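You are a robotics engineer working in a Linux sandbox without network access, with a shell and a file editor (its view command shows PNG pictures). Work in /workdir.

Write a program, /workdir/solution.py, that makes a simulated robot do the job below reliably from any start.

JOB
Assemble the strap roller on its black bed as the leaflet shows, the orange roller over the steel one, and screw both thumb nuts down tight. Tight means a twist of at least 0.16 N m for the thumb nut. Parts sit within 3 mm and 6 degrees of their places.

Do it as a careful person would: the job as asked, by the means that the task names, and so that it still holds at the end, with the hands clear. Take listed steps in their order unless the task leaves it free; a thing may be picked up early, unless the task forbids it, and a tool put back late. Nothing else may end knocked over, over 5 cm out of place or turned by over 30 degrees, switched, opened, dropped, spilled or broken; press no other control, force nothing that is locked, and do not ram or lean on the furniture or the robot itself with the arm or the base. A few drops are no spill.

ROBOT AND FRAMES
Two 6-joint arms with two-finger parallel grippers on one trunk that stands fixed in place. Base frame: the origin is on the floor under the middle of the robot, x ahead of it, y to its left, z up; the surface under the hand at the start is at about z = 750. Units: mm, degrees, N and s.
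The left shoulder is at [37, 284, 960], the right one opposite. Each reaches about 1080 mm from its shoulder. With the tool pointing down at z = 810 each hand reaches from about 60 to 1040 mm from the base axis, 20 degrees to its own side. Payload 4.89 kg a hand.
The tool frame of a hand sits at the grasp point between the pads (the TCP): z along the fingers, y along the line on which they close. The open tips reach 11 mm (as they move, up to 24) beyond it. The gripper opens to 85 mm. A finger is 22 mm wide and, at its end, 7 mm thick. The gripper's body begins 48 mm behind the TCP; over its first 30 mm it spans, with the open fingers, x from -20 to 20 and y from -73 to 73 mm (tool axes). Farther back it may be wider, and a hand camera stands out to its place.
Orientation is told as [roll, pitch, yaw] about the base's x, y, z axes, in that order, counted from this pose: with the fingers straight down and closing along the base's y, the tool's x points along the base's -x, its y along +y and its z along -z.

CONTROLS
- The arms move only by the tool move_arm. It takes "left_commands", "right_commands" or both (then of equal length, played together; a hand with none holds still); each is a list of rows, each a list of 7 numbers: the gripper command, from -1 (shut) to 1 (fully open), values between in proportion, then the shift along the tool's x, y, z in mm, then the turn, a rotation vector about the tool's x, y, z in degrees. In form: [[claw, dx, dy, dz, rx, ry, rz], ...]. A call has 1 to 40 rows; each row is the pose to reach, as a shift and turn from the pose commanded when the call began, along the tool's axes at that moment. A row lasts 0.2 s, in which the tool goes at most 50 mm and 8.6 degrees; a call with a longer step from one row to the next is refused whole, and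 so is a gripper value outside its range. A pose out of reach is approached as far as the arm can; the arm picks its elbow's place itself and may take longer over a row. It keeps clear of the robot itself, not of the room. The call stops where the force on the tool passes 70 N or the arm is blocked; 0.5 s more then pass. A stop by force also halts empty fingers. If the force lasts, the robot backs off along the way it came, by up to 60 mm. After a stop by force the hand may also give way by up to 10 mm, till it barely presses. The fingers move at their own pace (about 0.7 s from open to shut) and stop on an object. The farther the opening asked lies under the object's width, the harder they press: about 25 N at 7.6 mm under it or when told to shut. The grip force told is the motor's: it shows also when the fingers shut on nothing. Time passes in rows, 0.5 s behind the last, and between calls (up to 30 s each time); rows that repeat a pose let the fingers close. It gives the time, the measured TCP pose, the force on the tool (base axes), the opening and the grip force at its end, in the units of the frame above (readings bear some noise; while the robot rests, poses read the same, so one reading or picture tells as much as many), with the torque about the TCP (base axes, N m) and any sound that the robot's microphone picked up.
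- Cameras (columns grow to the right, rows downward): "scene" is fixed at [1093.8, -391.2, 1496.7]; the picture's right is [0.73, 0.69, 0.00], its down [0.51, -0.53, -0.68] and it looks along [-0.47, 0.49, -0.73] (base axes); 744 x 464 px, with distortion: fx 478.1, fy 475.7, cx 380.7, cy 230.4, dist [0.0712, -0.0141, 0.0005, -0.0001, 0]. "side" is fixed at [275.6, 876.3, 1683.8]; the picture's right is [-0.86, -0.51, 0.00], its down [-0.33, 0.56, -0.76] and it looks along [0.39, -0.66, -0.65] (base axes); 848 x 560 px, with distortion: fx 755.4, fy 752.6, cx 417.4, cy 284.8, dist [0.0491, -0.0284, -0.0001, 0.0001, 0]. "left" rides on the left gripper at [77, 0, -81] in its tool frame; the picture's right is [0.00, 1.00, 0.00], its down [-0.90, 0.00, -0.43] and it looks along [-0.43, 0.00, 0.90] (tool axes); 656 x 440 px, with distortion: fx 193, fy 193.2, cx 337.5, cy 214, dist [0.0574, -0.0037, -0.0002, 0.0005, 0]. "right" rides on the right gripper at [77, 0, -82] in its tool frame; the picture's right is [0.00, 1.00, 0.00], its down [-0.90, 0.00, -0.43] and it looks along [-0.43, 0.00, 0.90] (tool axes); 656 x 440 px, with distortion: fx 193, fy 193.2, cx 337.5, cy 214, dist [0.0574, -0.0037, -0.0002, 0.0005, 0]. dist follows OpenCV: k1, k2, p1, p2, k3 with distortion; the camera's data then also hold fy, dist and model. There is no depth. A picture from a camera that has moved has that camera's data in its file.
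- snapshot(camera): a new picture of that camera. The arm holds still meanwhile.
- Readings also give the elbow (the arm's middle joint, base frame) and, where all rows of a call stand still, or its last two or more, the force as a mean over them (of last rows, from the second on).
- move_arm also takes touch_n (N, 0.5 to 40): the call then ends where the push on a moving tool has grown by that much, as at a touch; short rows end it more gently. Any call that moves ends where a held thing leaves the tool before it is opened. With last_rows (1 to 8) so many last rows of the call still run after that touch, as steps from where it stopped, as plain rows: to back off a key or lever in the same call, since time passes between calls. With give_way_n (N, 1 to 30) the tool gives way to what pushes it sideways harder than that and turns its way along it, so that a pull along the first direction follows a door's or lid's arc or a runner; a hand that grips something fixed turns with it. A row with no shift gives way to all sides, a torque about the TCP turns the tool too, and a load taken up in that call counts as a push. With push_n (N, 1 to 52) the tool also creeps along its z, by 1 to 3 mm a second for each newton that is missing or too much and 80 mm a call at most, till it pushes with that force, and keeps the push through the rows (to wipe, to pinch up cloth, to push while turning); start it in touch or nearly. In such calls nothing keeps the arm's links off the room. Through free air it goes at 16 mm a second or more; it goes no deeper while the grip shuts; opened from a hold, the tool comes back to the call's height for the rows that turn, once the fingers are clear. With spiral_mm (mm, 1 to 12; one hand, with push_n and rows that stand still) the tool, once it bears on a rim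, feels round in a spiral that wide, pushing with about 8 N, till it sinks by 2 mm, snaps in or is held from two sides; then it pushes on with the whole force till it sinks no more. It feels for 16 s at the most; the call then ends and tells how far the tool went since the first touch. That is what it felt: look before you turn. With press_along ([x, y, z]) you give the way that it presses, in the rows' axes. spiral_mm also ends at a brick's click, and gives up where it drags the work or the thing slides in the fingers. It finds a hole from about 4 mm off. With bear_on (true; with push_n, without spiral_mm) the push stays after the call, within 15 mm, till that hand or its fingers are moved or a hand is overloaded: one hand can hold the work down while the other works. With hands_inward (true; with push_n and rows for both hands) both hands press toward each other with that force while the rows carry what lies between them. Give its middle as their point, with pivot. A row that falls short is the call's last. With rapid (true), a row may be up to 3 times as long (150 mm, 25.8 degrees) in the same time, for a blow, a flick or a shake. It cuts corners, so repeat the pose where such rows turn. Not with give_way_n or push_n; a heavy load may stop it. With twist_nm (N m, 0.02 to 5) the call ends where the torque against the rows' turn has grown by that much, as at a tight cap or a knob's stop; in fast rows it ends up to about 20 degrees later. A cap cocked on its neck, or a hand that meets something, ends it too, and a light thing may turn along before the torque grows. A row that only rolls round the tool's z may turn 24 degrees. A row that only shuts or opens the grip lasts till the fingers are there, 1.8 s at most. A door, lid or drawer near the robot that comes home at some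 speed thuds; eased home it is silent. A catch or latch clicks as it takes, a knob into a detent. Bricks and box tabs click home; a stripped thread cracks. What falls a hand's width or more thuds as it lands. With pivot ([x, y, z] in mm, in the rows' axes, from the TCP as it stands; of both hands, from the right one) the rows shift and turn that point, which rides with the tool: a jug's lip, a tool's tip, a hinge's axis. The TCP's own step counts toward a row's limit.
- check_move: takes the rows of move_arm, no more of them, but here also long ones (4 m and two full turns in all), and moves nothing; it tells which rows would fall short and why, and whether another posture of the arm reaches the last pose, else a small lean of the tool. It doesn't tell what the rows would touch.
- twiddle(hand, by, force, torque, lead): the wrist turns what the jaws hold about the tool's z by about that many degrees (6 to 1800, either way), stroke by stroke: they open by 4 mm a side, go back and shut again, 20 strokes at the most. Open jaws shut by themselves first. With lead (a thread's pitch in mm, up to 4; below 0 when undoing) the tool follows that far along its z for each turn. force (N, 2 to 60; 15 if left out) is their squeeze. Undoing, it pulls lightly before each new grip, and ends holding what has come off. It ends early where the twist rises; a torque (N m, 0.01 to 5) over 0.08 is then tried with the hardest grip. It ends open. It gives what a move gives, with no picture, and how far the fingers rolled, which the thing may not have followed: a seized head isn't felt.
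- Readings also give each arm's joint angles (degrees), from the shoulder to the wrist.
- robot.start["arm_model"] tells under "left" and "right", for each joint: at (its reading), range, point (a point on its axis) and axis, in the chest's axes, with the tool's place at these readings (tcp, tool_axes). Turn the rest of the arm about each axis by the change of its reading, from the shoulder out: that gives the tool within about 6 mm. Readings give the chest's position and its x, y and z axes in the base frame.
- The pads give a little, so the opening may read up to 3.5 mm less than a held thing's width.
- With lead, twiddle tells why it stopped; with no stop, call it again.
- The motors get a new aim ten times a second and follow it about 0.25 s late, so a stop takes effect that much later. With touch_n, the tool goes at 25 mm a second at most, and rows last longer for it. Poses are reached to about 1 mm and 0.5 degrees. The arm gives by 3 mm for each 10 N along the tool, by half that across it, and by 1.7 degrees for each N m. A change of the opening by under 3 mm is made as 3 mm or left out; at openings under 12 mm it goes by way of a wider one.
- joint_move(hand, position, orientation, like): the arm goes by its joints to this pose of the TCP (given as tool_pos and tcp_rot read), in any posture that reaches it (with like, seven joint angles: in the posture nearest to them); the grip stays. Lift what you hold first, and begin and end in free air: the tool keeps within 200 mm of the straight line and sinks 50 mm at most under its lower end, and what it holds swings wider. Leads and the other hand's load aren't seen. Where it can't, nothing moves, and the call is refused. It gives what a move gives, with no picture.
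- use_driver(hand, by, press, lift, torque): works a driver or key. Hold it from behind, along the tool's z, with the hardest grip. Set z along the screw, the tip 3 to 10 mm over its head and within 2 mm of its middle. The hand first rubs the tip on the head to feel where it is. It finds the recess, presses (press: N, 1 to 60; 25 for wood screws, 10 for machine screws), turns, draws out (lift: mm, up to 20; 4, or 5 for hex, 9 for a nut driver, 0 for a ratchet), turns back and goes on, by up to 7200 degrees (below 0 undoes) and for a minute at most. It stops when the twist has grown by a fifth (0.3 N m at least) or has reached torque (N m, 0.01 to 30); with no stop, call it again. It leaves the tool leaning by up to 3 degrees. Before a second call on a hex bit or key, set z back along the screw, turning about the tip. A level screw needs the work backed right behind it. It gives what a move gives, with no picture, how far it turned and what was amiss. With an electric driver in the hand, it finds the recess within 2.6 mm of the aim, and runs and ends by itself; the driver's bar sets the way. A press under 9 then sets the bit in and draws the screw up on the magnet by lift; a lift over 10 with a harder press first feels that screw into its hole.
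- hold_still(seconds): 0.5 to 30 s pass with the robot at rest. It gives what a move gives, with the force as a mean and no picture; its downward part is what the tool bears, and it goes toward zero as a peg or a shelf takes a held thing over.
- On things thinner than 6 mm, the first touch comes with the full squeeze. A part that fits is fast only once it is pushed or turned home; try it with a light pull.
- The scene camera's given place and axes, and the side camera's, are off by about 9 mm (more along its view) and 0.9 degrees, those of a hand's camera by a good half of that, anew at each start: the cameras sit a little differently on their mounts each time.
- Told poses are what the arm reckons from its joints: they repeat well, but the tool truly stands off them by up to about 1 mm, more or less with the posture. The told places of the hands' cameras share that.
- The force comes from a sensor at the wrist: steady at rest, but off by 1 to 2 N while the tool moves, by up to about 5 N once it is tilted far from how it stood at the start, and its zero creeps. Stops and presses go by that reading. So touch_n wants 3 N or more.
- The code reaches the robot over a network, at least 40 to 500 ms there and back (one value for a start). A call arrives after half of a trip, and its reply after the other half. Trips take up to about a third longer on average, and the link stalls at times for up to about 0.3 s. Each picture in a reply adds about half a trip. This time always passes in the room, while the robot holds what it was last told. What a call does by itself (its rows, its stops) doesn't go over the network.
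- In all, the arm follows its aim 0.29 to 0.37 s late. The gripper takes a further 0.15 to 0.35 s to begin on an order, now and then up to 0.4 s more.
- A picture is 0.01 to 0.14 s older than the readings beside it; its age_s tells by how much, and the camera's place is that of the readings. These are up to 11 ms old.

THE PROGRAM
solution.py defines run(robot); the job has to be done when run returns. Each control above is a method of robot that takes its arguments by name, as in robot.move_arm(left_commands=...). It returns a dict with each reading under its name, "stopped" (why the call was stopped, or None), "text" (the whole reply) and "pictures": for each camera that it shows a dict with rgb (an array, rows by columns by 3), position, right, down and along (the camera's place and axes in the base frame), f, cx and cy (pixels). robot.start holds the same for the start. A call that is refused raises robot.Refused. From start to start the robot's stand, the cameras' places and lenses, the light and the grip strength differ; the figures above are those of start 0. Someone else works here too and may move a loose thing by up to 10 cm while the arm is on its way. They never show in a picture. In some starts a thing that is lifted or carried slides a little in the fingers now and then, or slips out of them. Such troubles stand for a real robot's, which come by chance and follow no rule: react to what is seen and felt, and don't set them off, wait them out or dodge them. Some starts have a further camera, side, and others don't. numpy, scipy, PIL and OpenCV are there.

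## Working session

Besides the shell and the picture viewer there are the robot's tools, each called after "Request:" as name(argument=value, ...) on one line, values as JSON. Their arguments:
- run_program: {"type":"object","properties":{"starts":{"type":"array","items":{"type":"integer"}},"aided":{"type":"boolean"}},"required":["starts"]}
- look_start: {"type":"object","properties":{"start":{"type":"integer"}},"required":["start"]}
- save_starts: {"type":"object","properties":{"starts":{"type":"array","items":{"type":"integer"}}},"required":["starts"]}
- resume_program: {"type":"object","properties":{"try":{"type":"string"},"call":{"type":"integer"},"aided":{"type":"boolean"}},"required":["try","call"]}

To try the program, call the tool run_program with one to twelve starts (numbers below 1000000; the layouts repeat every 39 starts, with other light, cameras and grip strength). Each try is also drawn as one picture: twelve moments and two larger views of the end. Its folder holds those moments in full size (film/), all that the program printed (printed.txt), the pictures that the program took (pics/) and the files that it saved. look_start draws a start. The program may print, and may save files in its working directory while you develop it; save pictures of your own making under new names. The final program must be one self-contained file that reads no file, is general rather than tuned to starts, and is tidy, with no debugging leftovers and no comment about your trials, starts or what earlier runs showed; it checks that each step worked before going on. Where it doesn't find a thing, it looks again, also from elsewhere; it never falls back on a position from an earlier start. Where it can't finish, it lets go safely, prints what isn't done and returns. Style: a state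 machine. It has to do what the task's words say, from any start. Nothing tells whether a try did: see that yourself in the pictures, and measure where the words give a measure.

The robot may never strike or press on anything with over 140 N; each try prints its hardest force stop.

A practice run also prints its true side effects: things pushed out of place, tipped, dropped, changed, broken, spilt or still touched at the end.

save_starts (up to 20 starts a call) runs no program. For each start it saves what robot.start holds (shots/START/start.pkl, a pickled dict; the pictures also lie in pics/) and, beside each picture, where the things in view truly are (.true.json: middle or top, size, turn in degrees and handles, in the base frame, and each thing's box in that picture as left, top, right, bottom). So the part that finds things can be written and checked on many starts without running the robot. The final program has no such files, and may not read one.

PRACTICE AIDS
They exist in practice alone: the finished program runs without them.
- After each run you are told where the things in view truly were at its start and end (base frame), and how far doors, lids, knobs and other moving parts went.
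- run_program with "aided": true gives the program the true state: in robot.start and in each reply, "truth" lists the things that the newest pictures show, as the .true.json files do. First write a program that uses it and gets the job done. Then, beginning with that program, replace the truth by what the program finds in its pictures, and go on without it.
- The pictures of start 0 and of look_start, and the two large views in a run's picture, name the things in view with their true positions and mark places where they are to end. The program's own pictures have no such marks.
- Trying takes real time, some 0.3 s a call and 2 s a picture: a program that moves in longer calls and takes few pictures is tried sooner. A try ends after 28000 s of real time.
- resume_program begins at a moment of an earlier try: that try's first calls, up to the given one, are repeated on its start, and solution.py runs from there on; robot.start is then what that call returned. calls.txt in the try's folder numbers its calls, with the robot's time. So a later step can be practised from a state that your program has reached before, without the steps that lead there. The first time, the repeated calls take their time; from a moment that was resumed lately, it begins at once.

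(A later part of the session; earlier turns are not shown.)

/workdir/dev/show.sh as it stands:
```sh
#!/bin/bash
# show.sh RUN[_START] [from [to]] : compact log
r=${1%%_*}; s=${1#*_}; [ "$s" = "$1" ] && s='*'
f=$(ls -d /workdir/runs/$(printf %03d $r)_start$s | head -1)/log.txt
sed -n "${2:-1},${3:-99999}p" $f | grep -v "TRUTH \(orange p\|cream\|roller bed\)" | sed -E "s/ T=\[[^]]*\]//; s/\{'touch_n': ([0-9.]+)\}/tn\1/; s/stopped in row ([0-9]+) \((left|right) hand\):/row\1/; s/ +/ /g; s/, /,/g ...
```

Request:
run_program(starts=[3,4,5,6,7,8,9,10], aided=true)

```text
start 3: the program ran to its end; ended at 678 s after 335 calls; force stops 0; side effects: none; picture: runs/019_start3/film.png
truly, at the start (base frame, mm): slotted cheek middle [855.0, 305.0, 811.0], turned 90.0 degrees; brass pressure pad middle [773.0, 305.0, 788.0], turned -90.0 degrees; slotted cheek middle [855.0, 23.0, 811.0], turned 0.0 degrees; brass pressure pad middle [773.0, 28.0, 788.0], turned -90.0 degrees; steel roller middle [867.0, -80.0, 793.0], turned -166.0 degrees; rubber roller middle [807.0, -80.0, 793.0], turned -166.0 degrees; bridge bar middle [755.0, -90.0, 788.0], turned -90.0 degrees; strap guide middle [780.0, -225.0, 797.0], turned 0.0 degrees; thumb nut middle [867.0, -175.0, 782.0], turned -90.0 degrees; thumb nut middle [867.0, -235.0, 782.0], turned -90.0 degrees; roller bed middle [810.0, 155.0, 846.0], turned -90.0 degrees; cream project board middle [908.0, 40.0, 774.0], turned -90.0 degrees; leaflet middle [987.0, 80.0, 932.0], turned -90.0 degrees
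truly, at the end (base frame, mm): slotted cheek middle [822.0, 209.0, 836.0], turned 90.0 degrees; brass pressure pad middle [823.0, 198.0, 876.0], turned 90.0 degrees; slotted cheek middle [822.0, 101.0, 836.0], turned -90.0 degrees; brass pressure pad middle [822.0, 110.0, 881.0], turned 93.0 degrees; steel roller middle [823.0, 154.0, 825.0], turned 180.0 degrees; rubber roller middle [823.0, 154.0, 855.0], turned 140.0 degrees; bridge bar middle [755.0, -90.0, 788.0], turned -90.0 degrees; strap guide middle [780.0, -225.0, 798.0], turned 0.0 degrees; thumb nut middle [867.0, -175.0, 782.0], turned -90.0 degrees; thumb nut middle [867.0, -235.0, 782.0], turned -90.0 degrees

start 4: the program ran to its end; ended at 504 s after 244 calls; force stops 0; side effects: none; picture: runs/019_start4/film.png
truly, at the start (base frame, mm): slotted cheek middle [855.0, 255.0, 811.0], turned 90.0 degrees; brass pressure pad middle [773.0, 255.0, 788.0], turned -90.0 degrees; slotted cheek middle [855.0, -27.0, 811.0], turned 0.0 degrees; brass pressure pad middle [773.0, -22.0, 788.0], turned -90.0 degrees; steel roller middle [867.0, -130.0, 793.0], turned -166.0 degrees; rubber roller middle [807.0, -130.0, 793.0], turned -166.0 degrees; bridge bar middle [755.0, -140.0, 788.0], turned -90.0 degrees; strap guide middle [780.0, -275.0, 797.0], turned 0.0 degrees; thumb nut middle [867.0, -225.0, 782.0], turned -90.0 degrees; thumb nut middle [867.0, -285.0, 782.0], turned -90.0 degrees; roller bed middle [810.0, 105.0, 846.0], turned -90.0 degrees
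truly, at the end (base frame, mm): slotted cheek middle [822.0, 158.0, 836.0], turned 91.0 degrees; brass pressure pad middle [823.0, 147.0, 876.0], turned -89.0 degrees; slotted cheek middle [822.0, 51.0, 836.0], turned -90.0 degrees; brass pressure pad middle [823.0, 61.0, 882.0], turned 89.0 degrees; steel roller middle [823.0, 104.0, 825.0], turned 25.0 degrees; rubber roller middle [822.0, 104.0, 855.0], turned 54.0 degrees; bridge bar middle [755.0, -140.0, 788.0], turned -90.0 degrees; strap guide middle [780.0, -275.0, 798.0], turned 0.0 degrees; thumb nut middle [867.0, -225.0, 782.0], turned -90.0 degrees; thumb nut middle [867.0, -285.0, 782.0], turned -90.0 degrees

start 5: the program ran to its end; ended at 787 s after 329 calls; force stops 0; side effects: none; picture: runs/019_start5/film.png
truly, at the start (base frame, mm): slotted cheek middle [905.0, 155.0, 811.0], turned 90.0 degrees; brass pressure pad middle [823.0, 155.0, 788.0], turned -90.0 degrees; slotted cheek middle [905.0, -127.0, 811.0], turned 0.0 degrees; brass pressure pad middle [823.0, -122.0, 788.0], turned -90.0 degrees; steel roller middle [917.0, -230.0, 793.0], turned -166.0 degrees; rubber roller middle [857.0, -230.0, 793.0], turned -166.0 degrees; bridge bar middle [805.0, -240.0, 788.0], turned -90.0 degrees; strap guide middle [830.0, -375.0, 797.0], turned 0.0 degrees; thumb nut middle [917.0, -325.0, 782.0], turned -90.0 degrees; thumb nut middle [917.0, -385.0, 782.0], turned -90.0 degrees; roller bed middle [860.0, 5.0, 846.0], turned -90.0 degrees
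truly, at the end (base frame, mm): slotted cheek middle [873.0, 59.0, 836.0], turned 91.0 degrees; brass pressure pad middle [873.0, 47.0, 876.0], turned -90.0 degrees; slotted cheek middle [872.0, -49.0, 836.0], turned -91.0 degrees; brass pressure pad middle [872.0, -39.0, 876.0], turned -91.0 degrees; steel roller middle [873.0, 5.0, 825.0], turned 37.0 degrees; rubber roller middle [872.0, 4.0, 855.0], turned -1.0 degrees; bridge bar middle [872.0, 5.0, 896.0], turned -90.0 degrees; strap guide middle [831.0, 5.0, 823.0], turned 89.0 degrees; thumb nut middle [873.0, 66.0, 911.0], turned -69.0 degrees; thumb nut middle [872.0, -56.0, 911.0], turned -37.0 degrees

start 6: the program ran to its end; ended at 669 s after 348 calls; force stops 0; side effects: none; picture: runs/019_start6/film.png
truly, at the start (base frame, mm): slotted cheek middle [855.0, 205.0, 811.0], turned 90.0 degrees; brass pressure pad middle [773.0, 205.0, 788.0], turned -90.0 degrees; slotted cheek middle [855.0, -77.0, 811.0], turned 0.0 degrees; brass pressure pad middle [773.0, -72.0, 788.0], turned -90.0 degrees; steel roller middle [867.0, -180.0, 793.0], turned -166.0 degrees; rubber roller middle [807.0, -180.0, 793.0], turned -166.0 degrees; bridge bar middle [755.0, -190.0, 788.0], turned -90.0 degrees; strap guide middle [780.0, -325.0, 797.0], turned 0.0 degrees; thumb nut middle [867.0, -275.0, 782.0], turned -90.0 degrees; thumb nut middle [867.0, -335.0, 782.0], turned -90.0 degrees; roller bed middle [810.0, 55.0, 846.0], turned -90.0 degrees
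truly, at the end (base frame, mm): slotted cheek middle [823.0, 109.0, 836.0], turned 90.0 degrees; brass pressure pad middle [822.0, 99.0, 876.0], turned -91.0 degrees; slotted cheek middle [822.0, 1.0, 836.0], turned -90.0 degrees; brass pressure pad middle [822.0, 11.0, 881.0], turned 93.0 degrees; steel roller middle [822.0, 55.0, 825.0], turned 180.0 degrees; rubber roller middle [823.0, 55.0, 855.0], turned 0.0 degrees; bridge bar middle [755.0, -190.0, 788.0], turned -90.0 degrees; strap guide middle [780.0, -325.0, 798.0], turned 0.0 degrees; thumb nut middle [867.0, -275.0, 782.0], turned -90.0 degrees; thumb nut middle [867.0, -335.0, 782.0], turned -90.0 degrees

start 7: the program ran to its end; ended at 1338 s after 504 calls; force stops 0; side effects: none; picture: runs/019_start7/film.png
truly, at the start (base frame, mm): slotted cheek middle [805.0, 255.0, 811.0], turned 90.0 degrees; brass pressure pad middle [723.0, 255.0, 788.0], turned -90.0 degrees; slotted cheek middle [805.0, -27.0, 811.0], turned 0.0 degrees; brass pressure pad middle [723.0, -22.0, 788.0], turned -90.0 degrees; steel roller middle [817.0, -130.0, 793.0], turned -166.0 degrees; rubber roller middle [757.0, -130.0, 793.0], turned -166.0 degrees; bridge bar middle [705.0, -140.0, 788.0], turned -90.0 degrees; strap guide middle [730.0, -275.0, 797.0], turned 0.0 degrees; thumb nut middle [817.0, -225.0, 782.0], turned -90.0 degrees; thumb nut middle [817.0, -285.0, 782.0], turned -90.0 degrees; roller bed middle [760.0, 105.0, 846.0], turned -90.0 degrees; leaflet middle [937.0, 30.0, 932.0], turned -90.0 degrees; cream project board middle [857.0, -10.0, 774.0], turned -90.0 degrees; narrow cloth offcut middle [865.0, 321.0, 751.0], its own corners [[795.0, 375.0, 751.0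], [849.0, 272.0, 752.0], [932.0, 301.0, 750.0], [934.0, 355.0, 762.0]], 100% lying open; curl of ravelled yarn middle [903.0, 346.0, 755.0], its own corners [[904.0, 359.0, 753.0], [890.0, 346.0, 751.0], [899.0, 336.0, 755.0], [921.0, 344.0, 760.0]], 100% lying open; frayed cloth sliver middle [910.0, 368.0, 756.0], its own corners [[897.0, 381.0, 751.0], [916.0, 349.0, 761.0], [918.0, 355.0, 761.0], [906.0, 379.0, 754.0]], 100% lying open
truly, at the end (base frame, mm): slotted cheek middle [772.0, 158.0, 836.0], turned 90.0 degrees; brass pressure pad middle [772.0, 147.0, 876.0], turned 90.0 degrees; slotted cheek middle [772.0, 51.0, 836.0], turned -91.0 degrees; brass pressure pad middle [772.0, 61.0, 876.0], turned -91.0 degrees; steel roller middle [772.0, 104.0, 825.0], turned 180.0 degrees; rubber roller middle [772.0, 104.0, 855.0], turned 73.0 degrees; bridge bar middle [771.0, 105.0, 896.0], turned -90.0 degrees; strap guide middle [730.0, 104.0, 823.0], turned -90.0 degrees; thumb nut middle [772.0, 166.0, 911.0], turned -74.0 degrees; thumb nut middle [772.0, 44.0, 911.0], turned -44.0 degrees

start 8: the program ran to its end; ended at 570 s after 237 calls; force stops 0; side effects: none; picture: runs/019_start8/film.png
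truly, at the start (base frame, mm): slotted cheek middle [805.0, 305.0, 811.0], turned 90.0 degrees; brass pressure pad middle [723.0, 305.0, 788.0], turned -90.0 degrees; slotted cheek middle [805.0, 23.0, 811.0], turned 0.0 degrees; brass pressure pad middle [723.0, 28.0, 788.0], turned -90.0 degrees; steel roller middle [817.0, -80.0, 793.0], turned -166.0 degrees; rubber roller middle [757.0, -80.0, 793.0], turned -166.0 degrees; bridge bar middle [705.0, -90.0, 788.0], turned -90.0 degrees; strap guide middle [730.0, -225.0, 797.0], turned 0.0 degrees; thumb nut middle [817.0, -175.0, 782.0], turned -90.0 degrees; thumb nut middle [817.0, -235.0, 782.0], turned -90.0 degrees; roller bed middle [760.0, 155.0, 846.0], turned -90.0 degrees; cream project board middle [858.0, 40.0, 774.0], turned -90.0 degrees; slanted cloth offcut middle [939.0, -223.0, 751.0], its own corners [[932.0, -156.0, 753.0], [906.0, -261.0, 753.0], [1006.0, -264.0, 752.0], [972.0, -182.0, 750.0]], 100% lying open; leaflet middle [937.0, 80.0, 932.0], turned -90.0 degrees
truly, at the end (base frame, mm): slotted cheek middle [773.0, 209.0, 836.0], turned 90.0 degrees; brass pressure pad middle [773.0, 198.0, 876.0], turned 90.0 degrees; slotted cheek middle [772.0, 101.0, 836.0], turned -91.0 degrees; brass pressure pad middle [772.0, 112.0, 878.0], turned 89.0 degrees; steel roller middle [772.0, 154.0, 825.0], turned 9.0 degrees; rubber roller middle [773.0, 156.0, 855.0], turned 7.0 degrees; bridge bar middle [705.0, -90.0, 788.0], turned -90.0 degrees; strap guide middle [730.0, -225.0, 798.0], turned 0.0 degrees; thumb nut middle [817.0, -175.0, 782.0], turned -90.0 degrees; thumb nut middle [817.0, -235.0, 782.0], turned -90.0 degrees

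start 9: the program ran to its end; ended at 966 s after 354 calls; force stops 0; side effects: none; picture: runs/019_start9/film.png
truly, at the start (base frame, mm): slotted cheek middle [905.0, 255.0, 811.0], turned 90.0 degrees; brass pressure pad middle [823.0, 255.0, 788.0], turned -90.0 degrees; slotted cheek middle [905.0, -27.0, 811.0], turned 0.0 degrees; brass pressure pad middle [823.0, -22.0, 788.0], turned -90.0 degrees; steel roller middle [917.0, -130.0, 793.0], turned -166.0 degrees; rubber roller middle [857.0, -130.0, 793.0], turned -166.0 degrees; bridge bar middle [805.0, -140.0, 788.0], turned -90.0 degrees; strap guide middle [830.0, -275.0, 797.0], turned 0.0 degrees; thumb nut middle [917.0, -225.0, 782.0], turned -90.0 degrees; thumb nut middle [917.0, -285.0, 782.0], turned -90.0 degrees; roller bed middle [860.0, 105.0, 846.0], turned -90.0 degrees; cream project board middle [957.0, -10.0, 774.0], turned -90.0 degrees; narrow cloth offcut middle [965.0, 321.0, 751.0], its own corners [[895.0, 375.0, 751.0], [949.0, 272.0, 752.0], [1032.0, 301.0, 750.0], [1034.0, 355.0, 762.0]], 100% lying open; leaflet middle [1037.0, 30.0, 932.0], turned -90.0 degrees
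truly, at the end (base frame, mm): slotted cheek middle [873.0, 158.0, 836.0], turned 90.0 degrees; brass pressure pad middle [873.0, 147.0, 876.0], turned -90.0 degrees; slotted cheek middle [872.0, 51.0, 836.0], turned -90.0 degrees; brass pressure pad middle [872.0, 61.0, 876.0], turned -90.0 degrees; steel roller middle [873.0, 104.0, 825.0], turned 150.0 degrees; rubber roller middle [873.0, 105.0, 855.0], turned 179.0 degrees; bridge bar middle [873.0, 104.0, 896.0], turned -90.0 degrees; strap guide middle [831.0, 105.0, 823.0], turned -90.0 degrees; thumb nut middle [872.0, 166.0, 911.0], turned -74.0 degrees; thumb nut middle [873.0, 44.0, 911.0], turned -75.0 degrees

start 10: the program ran to its end; ended at 843 s after 358 calls; force stops 0; side effects: none; picture: runs/019_start10/film.png
truly, at the start (base frame, mm): slotted cheek middle [805.0, 205.0, 811.0], turned 90.0 degrees; brass pressure pad middle [723.0, 205.0, 788.0], turned -90.0 degrees; slotted cheek middle [805.0, -77.0, 811.0], turned 0.0 degrees; brass pressure pad middle [723.0, -72.0, 788.0], turned -90.0 degrees; steel roller middle [817.0, -180.0, 793.0], turned -166.0 degrees; rubber roller middle [757.0, -180.0, 793.0], turned -166.0 degrees; bridge bar middle [705.0, -190.0, 788.0], turned -90.0 degrees; strap guide middle [730.0, -325.0, 797.0], turned 0.0 degrees; thumb nut middle [817.0, -275.0, 782.0], turned -90.0 degrees; thumb nut middle [817.0, -335.0, 782.0], turned -90.0 degrees; roller bed middle [760.0, 55.0, 846.0], turned -90.0 degrees; narrow cloth offcut middle [865.0, 271.0, 751.0], its own corners [[795.0, 325.0, 751.0], [849.0, 222.0, 752.0], [932.0, 251.0, 750.0], [934.0, 305.0, 762.0]], 100% lying open; curl of ravelled yarn middle [903.0,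 296.0, 755.0], its own corners [[904.0, 309.0, 753.0], [890.0, 296.0, 751.0], [899.0, 286.0, 755.0], [921.0, 294.0, 760.0]], 100% lying open; cream project board middle [857.0, -60.0, 774.0], turned -90.0 degrees; frayed cloth sliver middle [910.0, 318.0, 756.0], its own corners [[897.0, 331.0, 751.0], [916.0, 299.0, 761.0], [918.0, 305.0, 761.0], [906.0, 329.0, 754.0]], 100% lying open; leaflet middle [937.0, -20.0, 932.0], turned -90.0 degrees
truly, at the end (base frame, mm): slotted cheek middle [772.0, 109.0, 836.0], turned 90.0 degrees; brass pressure pad middle [773.0, 97.0, 876.0], turned -90.0 degrees; slotted cheek middle [772.0, 1.0, 836.0], turned -90.0 degrees; brass pressure pad middle [772.0, 11.0, 876.0], turned -90.0 degrees; steel roller middle [772.0, 55.0, 825.0], turned 180.0 degrees; rubber roller middle [772.0, 55.0, 855.0], turned 169.0 degrees; bridge bar middle [772.0, 54.0, 896.0], turned -90.0 degrees; strap guide middle [731.0, 55.0, 823.0], turned 90.0 degrees; thumb nut middle [772.0, 116.0, 911.0], turned -71.0 degrees; thumb nut middle [772.0, -6.0, 911.0], turned -38.0 degrees
```

```bash
cd /workdir && for s in 3 4 5 6 7 8 9 10; do echo "=== $s"; grep -n "TROUBLE\|Not done\|Done\.\|PLAN\|Traceback\|left the tool" runs/019_start$s/log.txt | cut -c1-190 | head -40; done
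```

```text
=== 3
76:  PLAN left cheek left w42.0 cost 2.2 lean 7 7 seat=True target [822.08 208.78 837.47  -0.03   0.08  -0.08] 0.3s
126:  PLAN right cheek left w42.0 cost 1.7 lean 0 0 seat=True target [ 822.19  100.4   837.39   -0.      0.03 -179.96] 0.0s
168:  PLAN steel roller left w30.0 cost 6.3 lean 18 3 seat=True target [822.32 154.34 826.46   0.     0.05  -0.02] 3.4s
212:  PLAN orange roller left w30.0 cost 0.8 lean 3 3 seat=True target [822.38 153.89 856.42   0.04   0.04  -0.13] 0.1s
250:  PLAN left pressure pad left w14.0 cost 2.2 lean 3 3 seat=True target [822.16 197.12 877.37   0.07  -0.02 179.95] 0.2s
287:  PLAN right pressure pad left w14.0 cost 2.0 lean 3 3 seat=True target [822.28 111.25 877.45   0.03   0.02  -0.11] 0.2s
321:  TROUBLE Trouble('the part is not in its seat')
504:Not done: right pressure pad, bridge bar, left thumb nut, right thumb nut, strap guide
=== 4
76:  PLAN left cheek left w42.0 cost 2.1 lean 7 7 seat=True target [822.24 158.49 836.91  -0.03   0.07   0.01] 0.2s
116:  PLAN right cheek left w42.0 cost 2.2 lean 3 3 seat=True target [ 821.92   49.84  836.42   -0.03   -0.01 -179.96] 0.0s
158:  PLAN steel roller right w30.0 cost 5.4 lean 18 12 seat=True target [821.89 104.27 825.53 -18.82  -0.02 178.99] 2.9s
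214:  PLAN orange roller left w30.0 cost 1.1 lean 7 3 seat=True target [822.81 104.25 855.52   0.01   0.02  -0.66] 0.2s
253:  PLAN left pressure pad left w14.0 cost 2.3 lean 3 3 seat=True target [822.66 146.83 876.64   0.05  -0.04 179.6 ] 0.2s
290:  PLAN right pressure pad left w14.0 cost 2.1 lean 3 3 seat=True target [822.04  61.19 876.44  -0.01   0.02  -0.19] 0.2s
338:  TROUBLE Trouble('the part is not in its seat')
419:  PLAN none right pressure pad
420:  TROUBLE Trouble('no grip is free')
424:  PLAN none right pressure pad
425:  TROUBLE Trouble('no grip is free')
429:  PLAN none right pressure pad
430:  TROUBLE Trouble('no grip is free')
434:  PLAN none right pressure pad
435:  TROUBLE Trouble('no grip is free')
439:  PLAN none right pressure pad
440:  TROUBLE Trouble('no grip is free')
444:  PLAN none right pressure pad
445:  TROUBLE Trouble('no grip is free')
449:  PLAN none right pressure pad
450:  TROUBLE Trouble('no grip is free')
454:  PLAN none right pressure pad
455:  TROUBLE Trouble('no grip is free')
459:  PLAN none right pressure pad
460:  TROUBLE Trouble('no grip is free')
466:Not done: right pressure pad, bridge bar, left thumb nut, right thumb nut, strap guide
=== 5
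76:  PLAN left cheek left w42.0 cost 4.1 lean 15 15 seat=True target [871.46  59.69 836.44   0.01   0.08   0.1 ] 0.3s
116:  PLAN right cheek right w34.0 cost 5.0 lean 8 7 seat=True target [872.21 -49.04 836.08   0.01  -0.04 179.82] 0.1s
166:  PLAN steel roller right w30.0 cost 6.2 lean 18 12 seat=True target [ 871.56    5.52  825.2    18.77    0.06 -178.95] 2.0s
211:  PLAN orange roller right w30.0 cost 1.4 lean 3 7 seat=True target [871.61   5.92 855.2   -9.32   0.01 179.6 ] 0.1s
249:  PLAN left pressure pad left w14.0 cost 2.6 lean 3 3 seat=True target [871.52  49.52 876.18   0.03   0.05  -0.19] 0.2s
287:  PLAN right pressure pad right w14.0 cost 3.1 lean 7 8 seat=True target [872.72 -38.8  876.13   0.03  -0.05 179.9 ] 0.2s
322:  TROUBLE Trouble('the part is not in its seat')
336:  PLAN bridge bar right w24.0 cost 3.4 lean 15 15 seat=True target [871.78   6.66 896.12 180.    -0.12  -0.07] 0.7s
375:  PLAN left thumb nut right w29.0 cost 9.7 lean 7 8 seat=False target [809.09 145.7  782.57  -0.05   0.   120.06] 0.5s
411:  PLAN left thumb nut left w29.0 cost 1.8 lean 0 0 seat=True target [871.59  67.27 910.64   0.01   0.01  90.06] 0.1s
481:  PLAN right thumb nut right w29.0 cost 4.2 lean 3 3 seat=True target [871.51 -55.66 910.53   0.    -0.02 119.68] 0.1s
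550:  PLAN left thumb nut left w29.0 cost 2.9 lean 0 0 seat=True target [872.43  66.89 910.51  -0.01  -0.02  89.39] 0.1s
583:  PLAN strap guide right w52.0 cost 1.4 lean 8 8 seat=True target [830.3    5.31 822.56   0.02  -0.02  -0.2 ] 0.2s
622:Done.
=== 6
76:  PLAN left cheek left w42.0 cost 2.0 lean 7 7 seat=True target [822.16 108.69 836.65  -0.1    0.11  -0.02] 0.2s
116:  PLAN right cheek right w42.0 cost 3.0 lean 3 3 seat=True target [ 821.8    -0.38  836.31   -0.03   -0.02 -179.97] 0.1s
159:  PLAN steel roller right w30.0 cost 5.2 lean 18 7 seat=True target [822.49  54.95 825.37  -9.42  -0.02 179.66] 2.5s
204:  PLAN orange roller right w30.0 cost 0.9 lean 0 6 seat=True target [822.5   55.25 855.54  -9.38   0.03 179.55] 0.1s
242:  PLAN left pressure pad left w14.0 cost 2.3 lean 0 0 seat=True target [823.08  98.3  876.35  -0.02  -0.    -0.25] 0.2s
281:  PLAN right pressure pad left w14.0 cost 1.8 lean 3 3 seat=True target [821.49  11.2  876.4   -0.     0.01  -0.26] 0.2s
315:  TROUBLE Trouble('the part is not in its seat')
329:  PLAN right pressure pad left w28.0 cost 39.8 lean 0 0 seat=False target [759.92 194.9  779.65  29.5  110.29 110.44] 4.1s
516:Not done: right pressure pad, bridge bar, left thumb nut, right thumb nut, strap guide
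=== 7
76:  PLAN left cheek left w42.0 cost 2.1 lean 7 7 seat=True target [772.27 159.25 836.8   -0.07   0.08   0.02] 0.2s
117:  PLAN right cheek left w42.0 cost 1.7 lean 0 0 seat=True target [ 773.     49.86  835.98   -0.02    0.02 -179.89] 0.1s
159:  PLAN steel roller left w30.0 cost 4.8 lean 18 3 seat=True target [772.26 104.55 825.19   0.03   0.04  -0.1 ] 3.5s
203:  PLAN orange roller left w30.0 cost 0.7 lean 0 0 seat=True target [772.44 104.31 855.38   0.04   0.03  -0.09] 0.0s
240:  PLAN left pressure pad left w14.0 cost 2.2 lean 0 0 seat=True target [772.72 147.26 876.31   0.02   0.02  -0.01] 0.2s
275:  TROUBLE Trouble('the part is not in its seat')
289:  PLAN right pressure pad right w14.0 cost 1.8 lean 3 3 seat=True target [772.46  61.1  876.17  -0.03   0.    -0.12] 0.3s
326:  TROUBLE Trouble('the part is not in its seat')
341:  PLAN bridge bar left w24.0 cost 0.9 lean 0 0 seat=True target [772.24 105.68 896.05 179.99   0.12   0.01] 0.1s
379:  TROUBLE Trouble('the part is not in its seat')
385:  PLAN bridge bar left w24.0 cost 0.8 lean 1 0 seat=True target [ 772.68  104.83  896.11 -179.99    0.14    0.03] 0.0s
419:  TROUBLE Trouble('the part is not in its seat')
425:  PLAN bridge bar left w24.0 cost 0.8 lean 1 0 seat=True target [ 772.6   104.58  896.11 -179.98   -0.03    0.03] 0.0s
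462:  TROUBLE Trouble('the part is not in its seat')
468:  PLAN bridge bar left w24.0 cost 0.8 lean 1 0 seat=True target [ 772.48  104.83  896.09 -179.98    0.09    0.03] 0.0s
503:  PLAN left thumb nut right w29.0 cost 7.8 lean 0 0 seat=False target [710.27 -30.4  782.66  -0.06  -0.01  90.02] 0.4s
539:  PLAN left thumb nut left w29.0 cost 0.8 lean 0 0 seat=True target [772.7  165.66 910.61   0.03   0.    89.91] 0.1s
608:  TROUBLE Trouble('the part is not in its seat')
614:  PLAN left thumb nut left w29.0 cost 0.8 lean 0 0 seat=True target [772.69 165.07 910.55   0.01   0.01  89.9 ] 0.1s
644:  TROUBLE Trouble('the part is not in its seat')
650:  PLAN left thumb nut left w29.0 cost 0.8 lean 1 0 seat=True target [772.62 165.58 910.55   0.02   0.01  90.05] 0.1s
680:  TROUBLE Trouble('the part is not in its seat')
686:  PLAN left thumb nut left w29.0 cost 0.8 lean 1 0 seat=True target [772.64 165.71 910.57   0.01   0.02  90.03] 0.1s
718:  PLAN right thumb nut right w29.0 cost 0.9 lean 0 0 seat=True target [772.58  43.65 910.65   0.03   0.01 120.11] 0.2s
787:  TROUBLE Trouble('the part is not in its seat')
793:  PLAN right thumb nut right w29.0 cost 0.9 lean 0 0 seat=True target [771.67  44.12 910.47   0.08  -0.02 119.86] 0.1s
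826:  PLAN left thumb nut left w29.0 cost 0.9 lean 0 0 seat=True target [772.31 165.9  910.49   0.02   0.    89.85] 0.1s
857:  TROUBLE Trouble('the part is not in its seat')
863:  PLAN left thumb nut left w29.0 cost 0.9 lean 1 0 seat=True target [772.31 165.43 910.55   0.01   0.02  89.96] 0.1s
893:  TROUBLE Trouble('the part is not in its seat')
899:  PLAN left thumb nut left w29.0 cost 0.8 lean 0 0 seat=True target [772.45 165.78 910.48   0.01   0.01  89.86] 0.1s
934:  PLAN strap guide right w52.0 cost 1.6 lean 7 7 seat=True target [730.53 104.38 822.55   0.01   0.01  -0.14] 0.3s
974:Done.
=== 8
76:  PLAN left cheek left w42.0 cost 2.2 lean 7 7 seat=True target [772.22 208.44 836.19  -0.06   0.1   -0.02] 0.3s
116:  PLAN right cheek left w42.0 cost 1.7 lean 0 0 seat=True target [771.59 100.76 835.52   0.03   0.   179.98] 0.1s
157:  PLAN steel roller right w30.0 cost 4.8 lean 18 12 seat=True target [771.95 154.85 824.64 -18.74   0.02 178.85] 3.3s
202:  PLAN orange roller left w30.0 cost 0.7 lean 0 0 seat=True target [772.28 154.95 854.79   0.01   0.06   0.08] 0.0s
240:  PLAN left pressure pad left w14.0 cost 2.4 lean 3 3 seat=True target [772.44 197.9  875.64   0.05  -0.02 179.89] 0.2s
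277:  PLAN right pressure pad left w14.0 cost 1.9 lean 3 3 seat=True target [771.71 111.6  875.51   0.03   0.01  -0.21] 0.2s
320:  TROUBLE Trouble('the part is not in its seat')
401:  PLAN none right pressure pad
402:  TROUBLE Trouble('no grip is free')
406:  PLAN none right pressure pad
407:  TROUBLE Trouble('no grip is free')
411:  PLAN none right pressure pad
412:  TROUBLE Trouble('no grip is free')
416:  PLAN none right pressure pad
417:  TROUBLE Trouble('no grip is free')
421:  PLAN none right pressure pad
422:  TROUBLE Trouble('no grip is free')
426:  PLAN none right pressure pad
427:  TROUBLE Trouble('no grip is free')
431:  PLAN none right pressure pad
432:  TROUBLE Trouble('no grip is free')
436:  PLAN none right pressure pad
437:  TROUBLE Trouble('no grip is free')
441:  PLAN none right pressure pad
442:  TROUBLE Trouble('no grip is free')
448:Not done: right pressure pad, bridge bar, left thumb nut, right thumb nut, strap guide
=== 9
76:  PLAN left cheek left w42.0 cost 2.4 lean 0 0 seat=True target [872.08 158.73 836.59  -0.01   0.04  -0.12] 0.2s
116:  PLAN right cheek right w34.0 cost 6.0 lean 22 22 seat=True target [871.48  50.22 835.78   0.03  -0.02 179.84] 0.1s
160:  PLAN steel roller right w30.0 cost 5.7 lean 18 24 seat=True target [872.79 104.87 824.99 -37.42  -0.01 176.01] 2.2s
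203:  PLAN orange roller left w30.0 cost 2.5 lean 14 8 seat=True target [872.7  104.46 855.14  -0.04   0.01   0.17] 2.2s
241:  PLAN left pressure pad left w14.0 cost 2.2 lean 3 3 seat=True target [872.35 147.16 876.08   0.07  -0.01 179.79] 0.2s
277:  PLAN right pressure pad left w14.0 cost 2.2 lean 3 3 seat=True target [871.31  61.02 875.81  -0.01   0.04  -0.17] 0.1s
314:  PLAN bridge bar left w24.0 cost 2.4 lean 7 7 seat=True target [ 872.16  104.03  895.88   -0.46 -179.93   -0.02] 0.3s
350:  PLAN left thumb nut right w29.0 cost 7.8 lean 0 0 seat=False target [809.79 -31.21 782.27  -0.02   0.01  89.9 ] 0.4s
386:  PLAN left thumb nut left w29.0 cost 0.9 lean 0 0 seat=True target [872.23 165.5  910.35   0.05   0.01  89.75] 0.1s
455:  TROUBLE Trouble('the part is not in its seat')
461:  PLAN left thumb nut left w29.0 cost 0.9 lean 0 0 seat=True target [871.79 164.82 910.29   0.04   0.05  89.81] 0.1s
493:  PLAN right thumb nut right w29.0 cost 11.4 lean 0 0 seat=False target [809.79 -31.21 782.27   0.01   0.02 -90.1 ] 0.2s
528:  PLAN right thumb nut left w29.0 cost 4.5 lean 3 3 seat=True target [ 871.69   42.81  910.29   -0.05    0.02 -120.29] 0.1s
599:  PLAN left thumb nut left w29.0 cost 0.9 lean 0 0 seat=True target [872.59 164.55 910.22   0.12   0.03  90.08] 0.1s
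631:  PLAN strap guide right w52.0 cost 1.9 lean 15 15 seat=True target [829.98 103.67 822.33  -0.     0.05  -0.04] 0.2s
670:Done.
=== 10
76:  PLAN left cheek left w42.0 cost 2.0 lean 7 8 seat=True target [772.32 108.86 836.87   0.02   0.05  -0.06] 0.2s
116:  PLAN right cheek left w42.0 cost 1.8 lean 3 3 seat=True target [772.08   0.66 836.15   0.01  -0.02 179.86] 0.1s
141:  PLAN right cheek left w42 cost 0.4 lean 3 4 seat=True target [772.08   0.66 836.15   0.01  -0.02 179.86] 0.0s
167:  PLAN steel roller left w30.0 cost 6.4 lean 18 3 seat=True target [772.24  54.61 825.24  -0.01   0.01   0.06] 3.9s
209:  TROUBLE Trouble('the part is not in its seat')
215:  PLAN steel roller right w30.0 cost 1.0 lean 8 8 seat=True target [ 772.55   54.95  825.36   -0.02    0.04 -179.91] 0.1s
232:  PLAN orange roller right w30.0 cost 0.8 lean 0 0 seat=True target [ 772.56   54.94  855.36   -0.02    0.04 -179.91] 0.1s
271:  PLAN left pressure pad right w14.0 cost 2.0 lean 3 3 seat=True target [ 772.56   98.17  876.32   -0.03    0.03 -179.97] 0.2s
308:  PLAN right pressure pad left w14.0 cost 1.8 lean 3 3 seat=True target [772.19  11.78 876.15   0.01   0.02  -0.03] 0.2s
345:  PLAN bridge bar left w24.0 cost 0.8 lean 0 0 seat=True target [772.54  54.32 896.19 180.    -0.14  -0.04] 0.1s
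381:  TROUBLE Trouble('the part is not in its seat')
387:  PLAN bridge bar right w24.0 cost 0.6 lean 1 0 seat=True target [ 772.53   54.57  896.17   -0.16 -179.98    0.02] 0.0s
436:  PLAN left thumb nut right w29.0 cost 4.3 lean 3 3 seat=True target [772.43 115.47 910.73  -0.01  -0.02 -60.12] 0.2s
508:  PLAN right thumb nut right w29.0 cost 0.9 lean 0 0 seat=True target [772.22  -6.79 910.66   0.04   0.01 119.66] 0.1s
520:    #270 t=608.7 move r n=5 {'touch_n': 15.0} p=[817.8, -335.5, 830.5] r=[0.1, -0.1, -18.6] F=[0.3, -0.2, -1.2] T=[0.0, 0.03, 0.0] o=0.0 stopped in row 5 (right hand): the held thing lef
521:  TROUBLE Trouble('the part has left the fingers')
536:  PLAN right thumb nut right w29.0 cost 0.9 lean 0 0 seat=True target [772.22  -6.79 910.66   0.04   0.01 119.66] 0.1s
606:  PLAN left thumb nut left w29.0 cost 0.9 lean 1 0 seat=True target [773.28 115.03 910.65   0.1    0.02  89.84] 0.1s
640:  PLAN strap guide right w52.0 cost 1.6 lean 8 7 seat=True target [730.82  54.57 822.71   0.02   0.05  -0.25] 0.3s
680:Done.
```

```bash
cd /workdir && dev/show.sh 19_3 286 345; echo; dev/show.sh 19_4 289 350
```

```text
== choose [right pressure pad] #144 t=327.7
 PLAN right pressure pad left w14.0 cost 2.0 lean 3 3 seat=True target [822.28 111.25 877.45 0.03 0.02 -0.11] 0.2s
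== approach [right pressure pad] #144 t=327.7
 #145 t=331.2 move l n=10 p=[772.8,30.7,868.2] r=[0.3,-2.7,-90.2] F=[-0.1,-0.3,0.1] o=30.1 
 #147 pic 30 left [773.0,30.9,868.3] [-0.3,-0.2,0.1]
 best pad of 1 ev=0.63 [773.04 27.27 789.42 -0.05 0.01 0.63] d=[ 0.35 -0.6 -0. 0. -0. 1.02]
 best pad of 1 ev=0.63 [773.04 27.27 789.42 -0.05 0.01 0.63] d=[ 0. -0. -0. 0. -0. 0.01]
 #148 t=333.9 move l n=1 p=[773.6,30.2,868.5] r=[0.0,-3.1,-89.2] F=[-0.2,0.0,0.3] o=30.1 
== make_room [right pressure pad] #148 t=333.9
== grasp [right pressure pad] #148 t=333.9
 #149 t=337.5 move l n=14 tn5.0 p=[773.5,27.8,813.8] r=[0.0,-3.1,-89.2] F=[0.3,-0.4,0.2] o=30.1 
 #150 t=339.4 move l n=2 p=[773.5,27.8,813.7] r=[0.0,-3.1,-89.2] F=[0.1,-0.6,0.4] o=13.9 
 #151 t=341.3 move l n=5 tn15.0 p=[773.7,28.0,838.8] r=[0.0,-3.1,-89.2] F=[-0.1,0.0,-0.8] o=13.9 
== carry [right pressure pad] #151 t=341.3
 #152 t=345.4 move l n=16 p=[822.5,71.4,948.4] r=[0.1,-3.1,-90.2] F=[-0.2,-0.5,0.2] o=13.9 
== align [right pressure pad] #152 t=345.4
 #154 pic 31 left [822.5,71.4,948.4] [0.0,-0.3,0.3]
 TRUTH brass pressure pad (823.0,72.0,923.0) -90.0 0
 best pad of 1 ev=0.69 [ 0.17 0.02 24.36 -125.38 -125.68 3.72] d=[-0.62 0.02 0.09 0.01 0.37 -0.03]
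 best pad of 3 ev=0.72 [ -0.38 -0.01 25.04 -125.27 -125.56 3.97] d=[-1.17 -0.01 0.77 0.01 0.6 -0.04]
 best bed of 1 ev=0.64 [810.04 154.11 775.31 0.01 0.04 -0.02] d=[-0.06 -0.23 -0.17 -0.02 0.02 0.09]
 #155 t=349.9 move l n=9 p=[822.3,112.6,916.8] r=[0.2,-3.3,-89.9] F=[0.4,2.0,-1.0] o=13.9 
 #156 t=350.9 move l n=1 p=[822.4,112.5,916.7] r=[0.2,-3.3,-89.9] F=[-1.0,4.0,0.8] o=13.9 
 settled err [ 0.06 -0.16 0.08 0.11 -0.23 0.02]
== lower [right pressure pad] #156 t=350.9
 #157 t=354.0 move l n=11 tn5.0 p=[823.0,112.8,897.5] r=[0.2,-3.3,-89.9] F=[-0.4,2.8,0.1] o=13.9 
 height -4.12 off [ 0.76 0.18 -4.12 0.11 -0.23 0.02]
== release [right pressure pad] #157 t=354.0
 #158 t=355.7 move l n=2 p=[823.0,112.3,897.5] r=[0.2,-3.4,-89.9] F=[-0.4,-0.2,0.0] o=23.9 
 #159 t=357.8 move l n=6 p=[823.0,115.2,952.8] r=[0.2,-3.4,-89.9] F=[-0.4,-0.3,-0.5] o=23.9 
== check [right pressure pad] #159 t=357.8
 #161 pic 32 left [822.9,115.3,952.6] [-0.6,-0.1,-0.2]
 TRUTH brass pressure pad (822.0,110.0,881.0) 93.0 137
 best bed of 1 ev=0.69 [810.15 154.14 775.45 0.02 0.04 -0.14] d=[ 0.14 0.08 0.14 0.01 -0. -0.09]
 best pad of 1 ev=0.31 [821.86 111.56 873.55 0.22 -1.13 -0.18] d=[-1.24 -0.01 0.38 0.11 -0.95 -0.15]
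 TROUBLE Trouble('the part is not in its seat')
right pressure pad: the part is not in its seat
== recover [right pressure pad] #161 t=359.1
 #162 t=360.8 move l n=2 p=[822.9,115.3,952.6] r=[0.2,-3.4,-89.9] F=[-0.5,-0.3,-0.5] o=23.9 
 #163 t=362.9 move l n=6 p=[822.8,118.3,1007.6] r=[0.2,-3.4,-89.9] F=[0.0,0.2,-0.6] o=23.9 
== choose [right pressure pad] #163 t=362.9
== search [right pressure pad] #163 t=362.9
 #164 t=366.2 move l n=12 p=[820.9,117.1,961.6] r=[0.1,-0.2,-34.9] F=[-0.4,-0.3,0.5] o=85.2 
 #166 pic 33 left [820.9,117.1,961.7] [-0.5,-0.5,0.5]
 #167 t=371.0 move l n=12 p=[816.2,110.9,961.7] r=[0.3,-0.2,34.8] F=[0.3,-0.1,0.1] o=85.2 
 #169 pic 34 left [816.3,110.9,961.8] [0.0,-0.1,0.2]
 best pad of 6 ev=0.18 [882.17 178.66 780.88 89.95 -2.36 -2.38] 
 best pad of 4 ev=0.22 [820.33 111.08 880.46 0.23 -1.39 0.3 ] 
 #170 t=376.5 move l n=12 p=[812.1,86.3,942.4] r=[0.2,-0.1,-35.1] F=[-0.4,-0.3,0.7] o=85.2 
 #172 pic 35 left [812.7,86.6,942.9] [-0.3,-0.4,0.3]
 #173 t=381.3 move l n=12 p=[809.0,87.8,942.8] r=[0.2,-0.2,35.0] F=[0.0,-0.4,-0.2] o=85.2 
 #175 pic 36 left [808.9,87.6,942.9] [-0.1,-0.6,-0.5]
 best pad of 6 ev=0.34 [871.27 -39.4 782.46 6.92 89.82 -6.96] 
 best pad of 4 ev=0.24 [825.76 112.85 876.19 -2.97 0.62 2.3 ] 
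 #176 t=386.8 move l n=12 p=[801.4,249.1,942.7] r=[1.6,-3.8,-35.0] F=[-0.7,-0.7,-0.4] o=85.2 
 #178 pic 37 left [801.4,249.0,942.4] [-0.3,-0.5,0.2]
 #179 t=392.1 move l n=14 p=[803.1,244.1,961.6] r=[0.2,-0.3,35.0] F=[-0.9,-0.2,-0.2] o=85.2 
 #181 pic 38 left [803.1,244.1,961.7] [-0.4,-0.3,0.0]
 best pad of 6 ev=0.22 [739.85 123.5 782.41 -70.13 68.74 70.08] 
 best pad of 4 ev=0.26 [822.3 112.28 885.53 0.65 -0.83 2.03] 

== choose [right pressure pad] #147 t=298.8
 PLAN right pressure pad left w14.0 cost 2.1 lean 3 3 seat=True target [822.04 61.19 876.44 -0.01 0.02 -0.19] 0.2s
== approach [right pressure pad] #147 t=298.8
 #148 t=301.9 move l n=10 p=[771.8,-18.8,867.8] r=[-0.2,-3.1,-90.0] F=[-0.3,-0.3,-0.4] o=30.0 
 #150 pic 30 left [771.8,-18.9,867.7] [-0.3,0.0,-0.4]
 best pad of 1 ev=0.71 [772.53 -22.73 788.75 -0.06 -0. 0.4 ] d=[-0.47 -0.17 0.03 0. -0. 0.25]
 best pad of 1 ev=0.72 [772.53 -22.73 788.76 -0.06 -0. 0.39] d=[-0. -0. 0. 0. -0. -0.02]
 best bridge of 1 ev=0.81 [ 754.54 -141.17 788.51 0.05 -0.11 -0.1 ] d=[-0.61 -0.44 0.01 -0. 0. -0.16]
 #151 t=304.0 move l n=1 p=[771.8,-18.9,867.7] r=[-0.2,-3.1,-89.5] F=[-0.2,0.3,-0.6] o=30.0 
== make_room [right pressure pad] #151 t=304.0
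== grasp [right pressure pad] #151 t=304.0
 #152 t=307.5 move l n=14 tn5.0 p=[771.4,-22.0,813.1] r=[-0.2,-3.1,-89.5] F=[0.0,-0.2,-0.3] o=30.0 
 #153 t=309.0 move l n=2 p=[771.3,-22.0,813.2] r=[-0.2,-3.1,-89.5] F=[0.0,0.1,-0.2] o=14.1 
 #154 t=310.7 move l n=5 tn15.0 p=[770.8,-21.7,837.5] r=[-0.2,-3.1,-89.5] F=[-0.6,0.0,-1.0] o=14.1 
== carry [right pressure pad] #154 t=310.7
 #155 t=314.6 move l n=16 p=[822.7,21.6,948.6] r=[0.3,-2.8,-90.6] F=[0.0,-0.2,-0.7] o=14.1 
== align [right pressure pad] #155 t=314.6
 #157 pic 31 left [822.6,21.7,948.6] [0.3,-0.2,-1.1]
 TRUTH brass pressure pad (823.0,22.0,923.0) -89.0 1
 best pad of 1 ev=0.71 [ 0.14 -0.08 24.49 -125.25 -125.24 4.73] d=[-0.44 -0.08 0.05 0.02 1.11 -0.1 ]
 best pad of 3 ev=0.70 [ 0.3 -0.09 24.2 -125.67 -125.68 3.84] d=[-0.29 -0.09 -0.25 0.02 0.28 -0.09]
 best bed of 1 ev=0.74 [809.71 103.9 774.31 0. 0. -0.28] d=[ 0.22 0.12 -0.12 0.01 -0.02 -0.08]
 #158 t=318.4 move l n=9 p=[822.9,63.9,916.4] r=[0.1,-3.9,-90.3] F=[0.3,3.4,-0.5] o=14.1 
 #159 t=319.3 move l n=1 p=[822.9,63.9,916.3] r=[0.1,-3.9,-90.3] F=[0.0,3.0,-1.1] o=14.1 
 #160 t=320.4 move l n=2 p=[822.1,63.7,915.8] r=[-0.4,-4.1,-90.2] F=[-1.3,6.4,0.2] o=14.1 
 settled err [-0.04 0.64 0.05 0.05 0.22 -0.01]
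== lower [right pressure pad] #160 t=320.4
 #161 t=321.5 move l n=11 tn5.0 p=[822.2,63.9,914.9] r=[-0.3,-4.1,-90.2] F=[-0.3,4.5,-0.1] o=14.1 row3 TOUCH
 height 14.15 off [ 0.01 0.87 14.15 0.05 0.12 -0. ]
== feel [right pressure pad] #161 t=321.5
 #162 t=341.0 move l n=2 {'push_n': 9.0,'spiral_mm': 2.0,'press_along': [0.07,0.01,1.0]} p=[823.1,64.6,897.3] r=[-0.2,-4.6,-91.5] F=[-0.1,-0.7,3.6] o=14.1 
 TEXT spin: [100.0,-250.0] | the left tool went since the first touch: [0.7,0.8,0.0]
 #163 t=341.9 move l n=1 p=[823.0,64.3,897.2] r=[0.2,-3.9,-89.5] F=[-1.5,0.8,7.9] o=14.1 
 height -3.55 off [ 1.04 1.35 -3.55 0.25 -0.38 0.73]
== lower [right pressure pad] #163 t=341.9
 #164 t=343.4 move l n=2 tn5.0 p=[823.0,63.7,897.4] r=[0.0,-3.9,-89.5] F=[-0.8,0.5,-0.1] o=14.1 row2 TOUCH
 height -3.35 off [ 0.96 0.75 -3.35 0.25 -0.18 0.72]
== release [right pressure pad] #164 t=343.4
 #165 t=344.9 move l n=2 p=[822.6,64.7,897.2] r=[0.0,-3.9,-89.5] F=[-0.4,-0.2,-1.0] o=23.9 
 #166 t=346.8 move l n=6 p=[822.4,68.3,952.0] r=[0.0,-3.9,-89.5] F=[-0.5,0.0,-1.0] o=23.9 
== check [right pressure pad] #166 t=346.8
 #168 pic 32 left [822.4,68.3,951.7] [0.2,-0.1,-1.0]
 TRUTH slotted cheek (822.0,158.0,836.0) 91.0 0
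 TRUTH brass pressure pad (823.0,147.0,876.0) -89.0 0
 TRUTH brass pressure pad (823.0,61.0,882.0) 89.0 123
 TRUTH steel roller (823.0,104.0,825.0) 25.0 90
 TRUTH rubber roller (822.0,104.0,855.0) 54.0 90
 best bed of 1 ev=0.72 [809.59 104.14 774.56 0.02 0.05 -0.28] d=[-0.16 0.3 0.25 0.02 0.04 -0.07]
 best pad of 1 ev=0.28 [822.89 62.1 873.25 0.34 -0.26 0.18] d=[-0.04 -0.07 0.29 0.08 -0.09 -0.33]
 TROUBLE Trouble('the part is not in its seat')
right pressure pad: the part is not in its seat
== recover [right pressure pad] #168 t=347.9
 #169 t=349.2 move l n=2 p=[822.4,68.3,951.7] r=[0.0,-3.9,-89.5] F=[-0.4,0.0,-0.8] o=23.9 
 #170 t=351.0 move l n=6 p=[822.6,71.8,1006.3] r=[0.0,-3.9,-89.5] F=[-0.3,0.5,-1.0] o=23.9 
== choose [right pressure pad] #170 t=351.0
== search [right pressure pad] #170 t=351.0
 #171 t=354.1 move l n=12 p=[805.0,73.1,943.9] r=[0.8,-3.7,-34.3] F=[0.1,0.5,0.4] o=84.8 
 #173 pic 33 left [805.1,73.1,944.1] [0.2,0.2,0.1]
 #174 t=359.4 move l n=17 p=[814.8,57.7,944.2] r=[0.2,-0.3,35.7] F=[-0.1,-0.1,-1.0] o=84.8 
 #176 pic 34 left [814.9,57.7,944.4] [0.1,-0.2,-1.0]
 best pad of 6 ev=0.21 [880.48 111.63 781.35 -71.16 68.06 71.08] 
 best pad of 4 ev=0.21 [818.59 61.33 885.7 4. -0.75 3.03] 
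```

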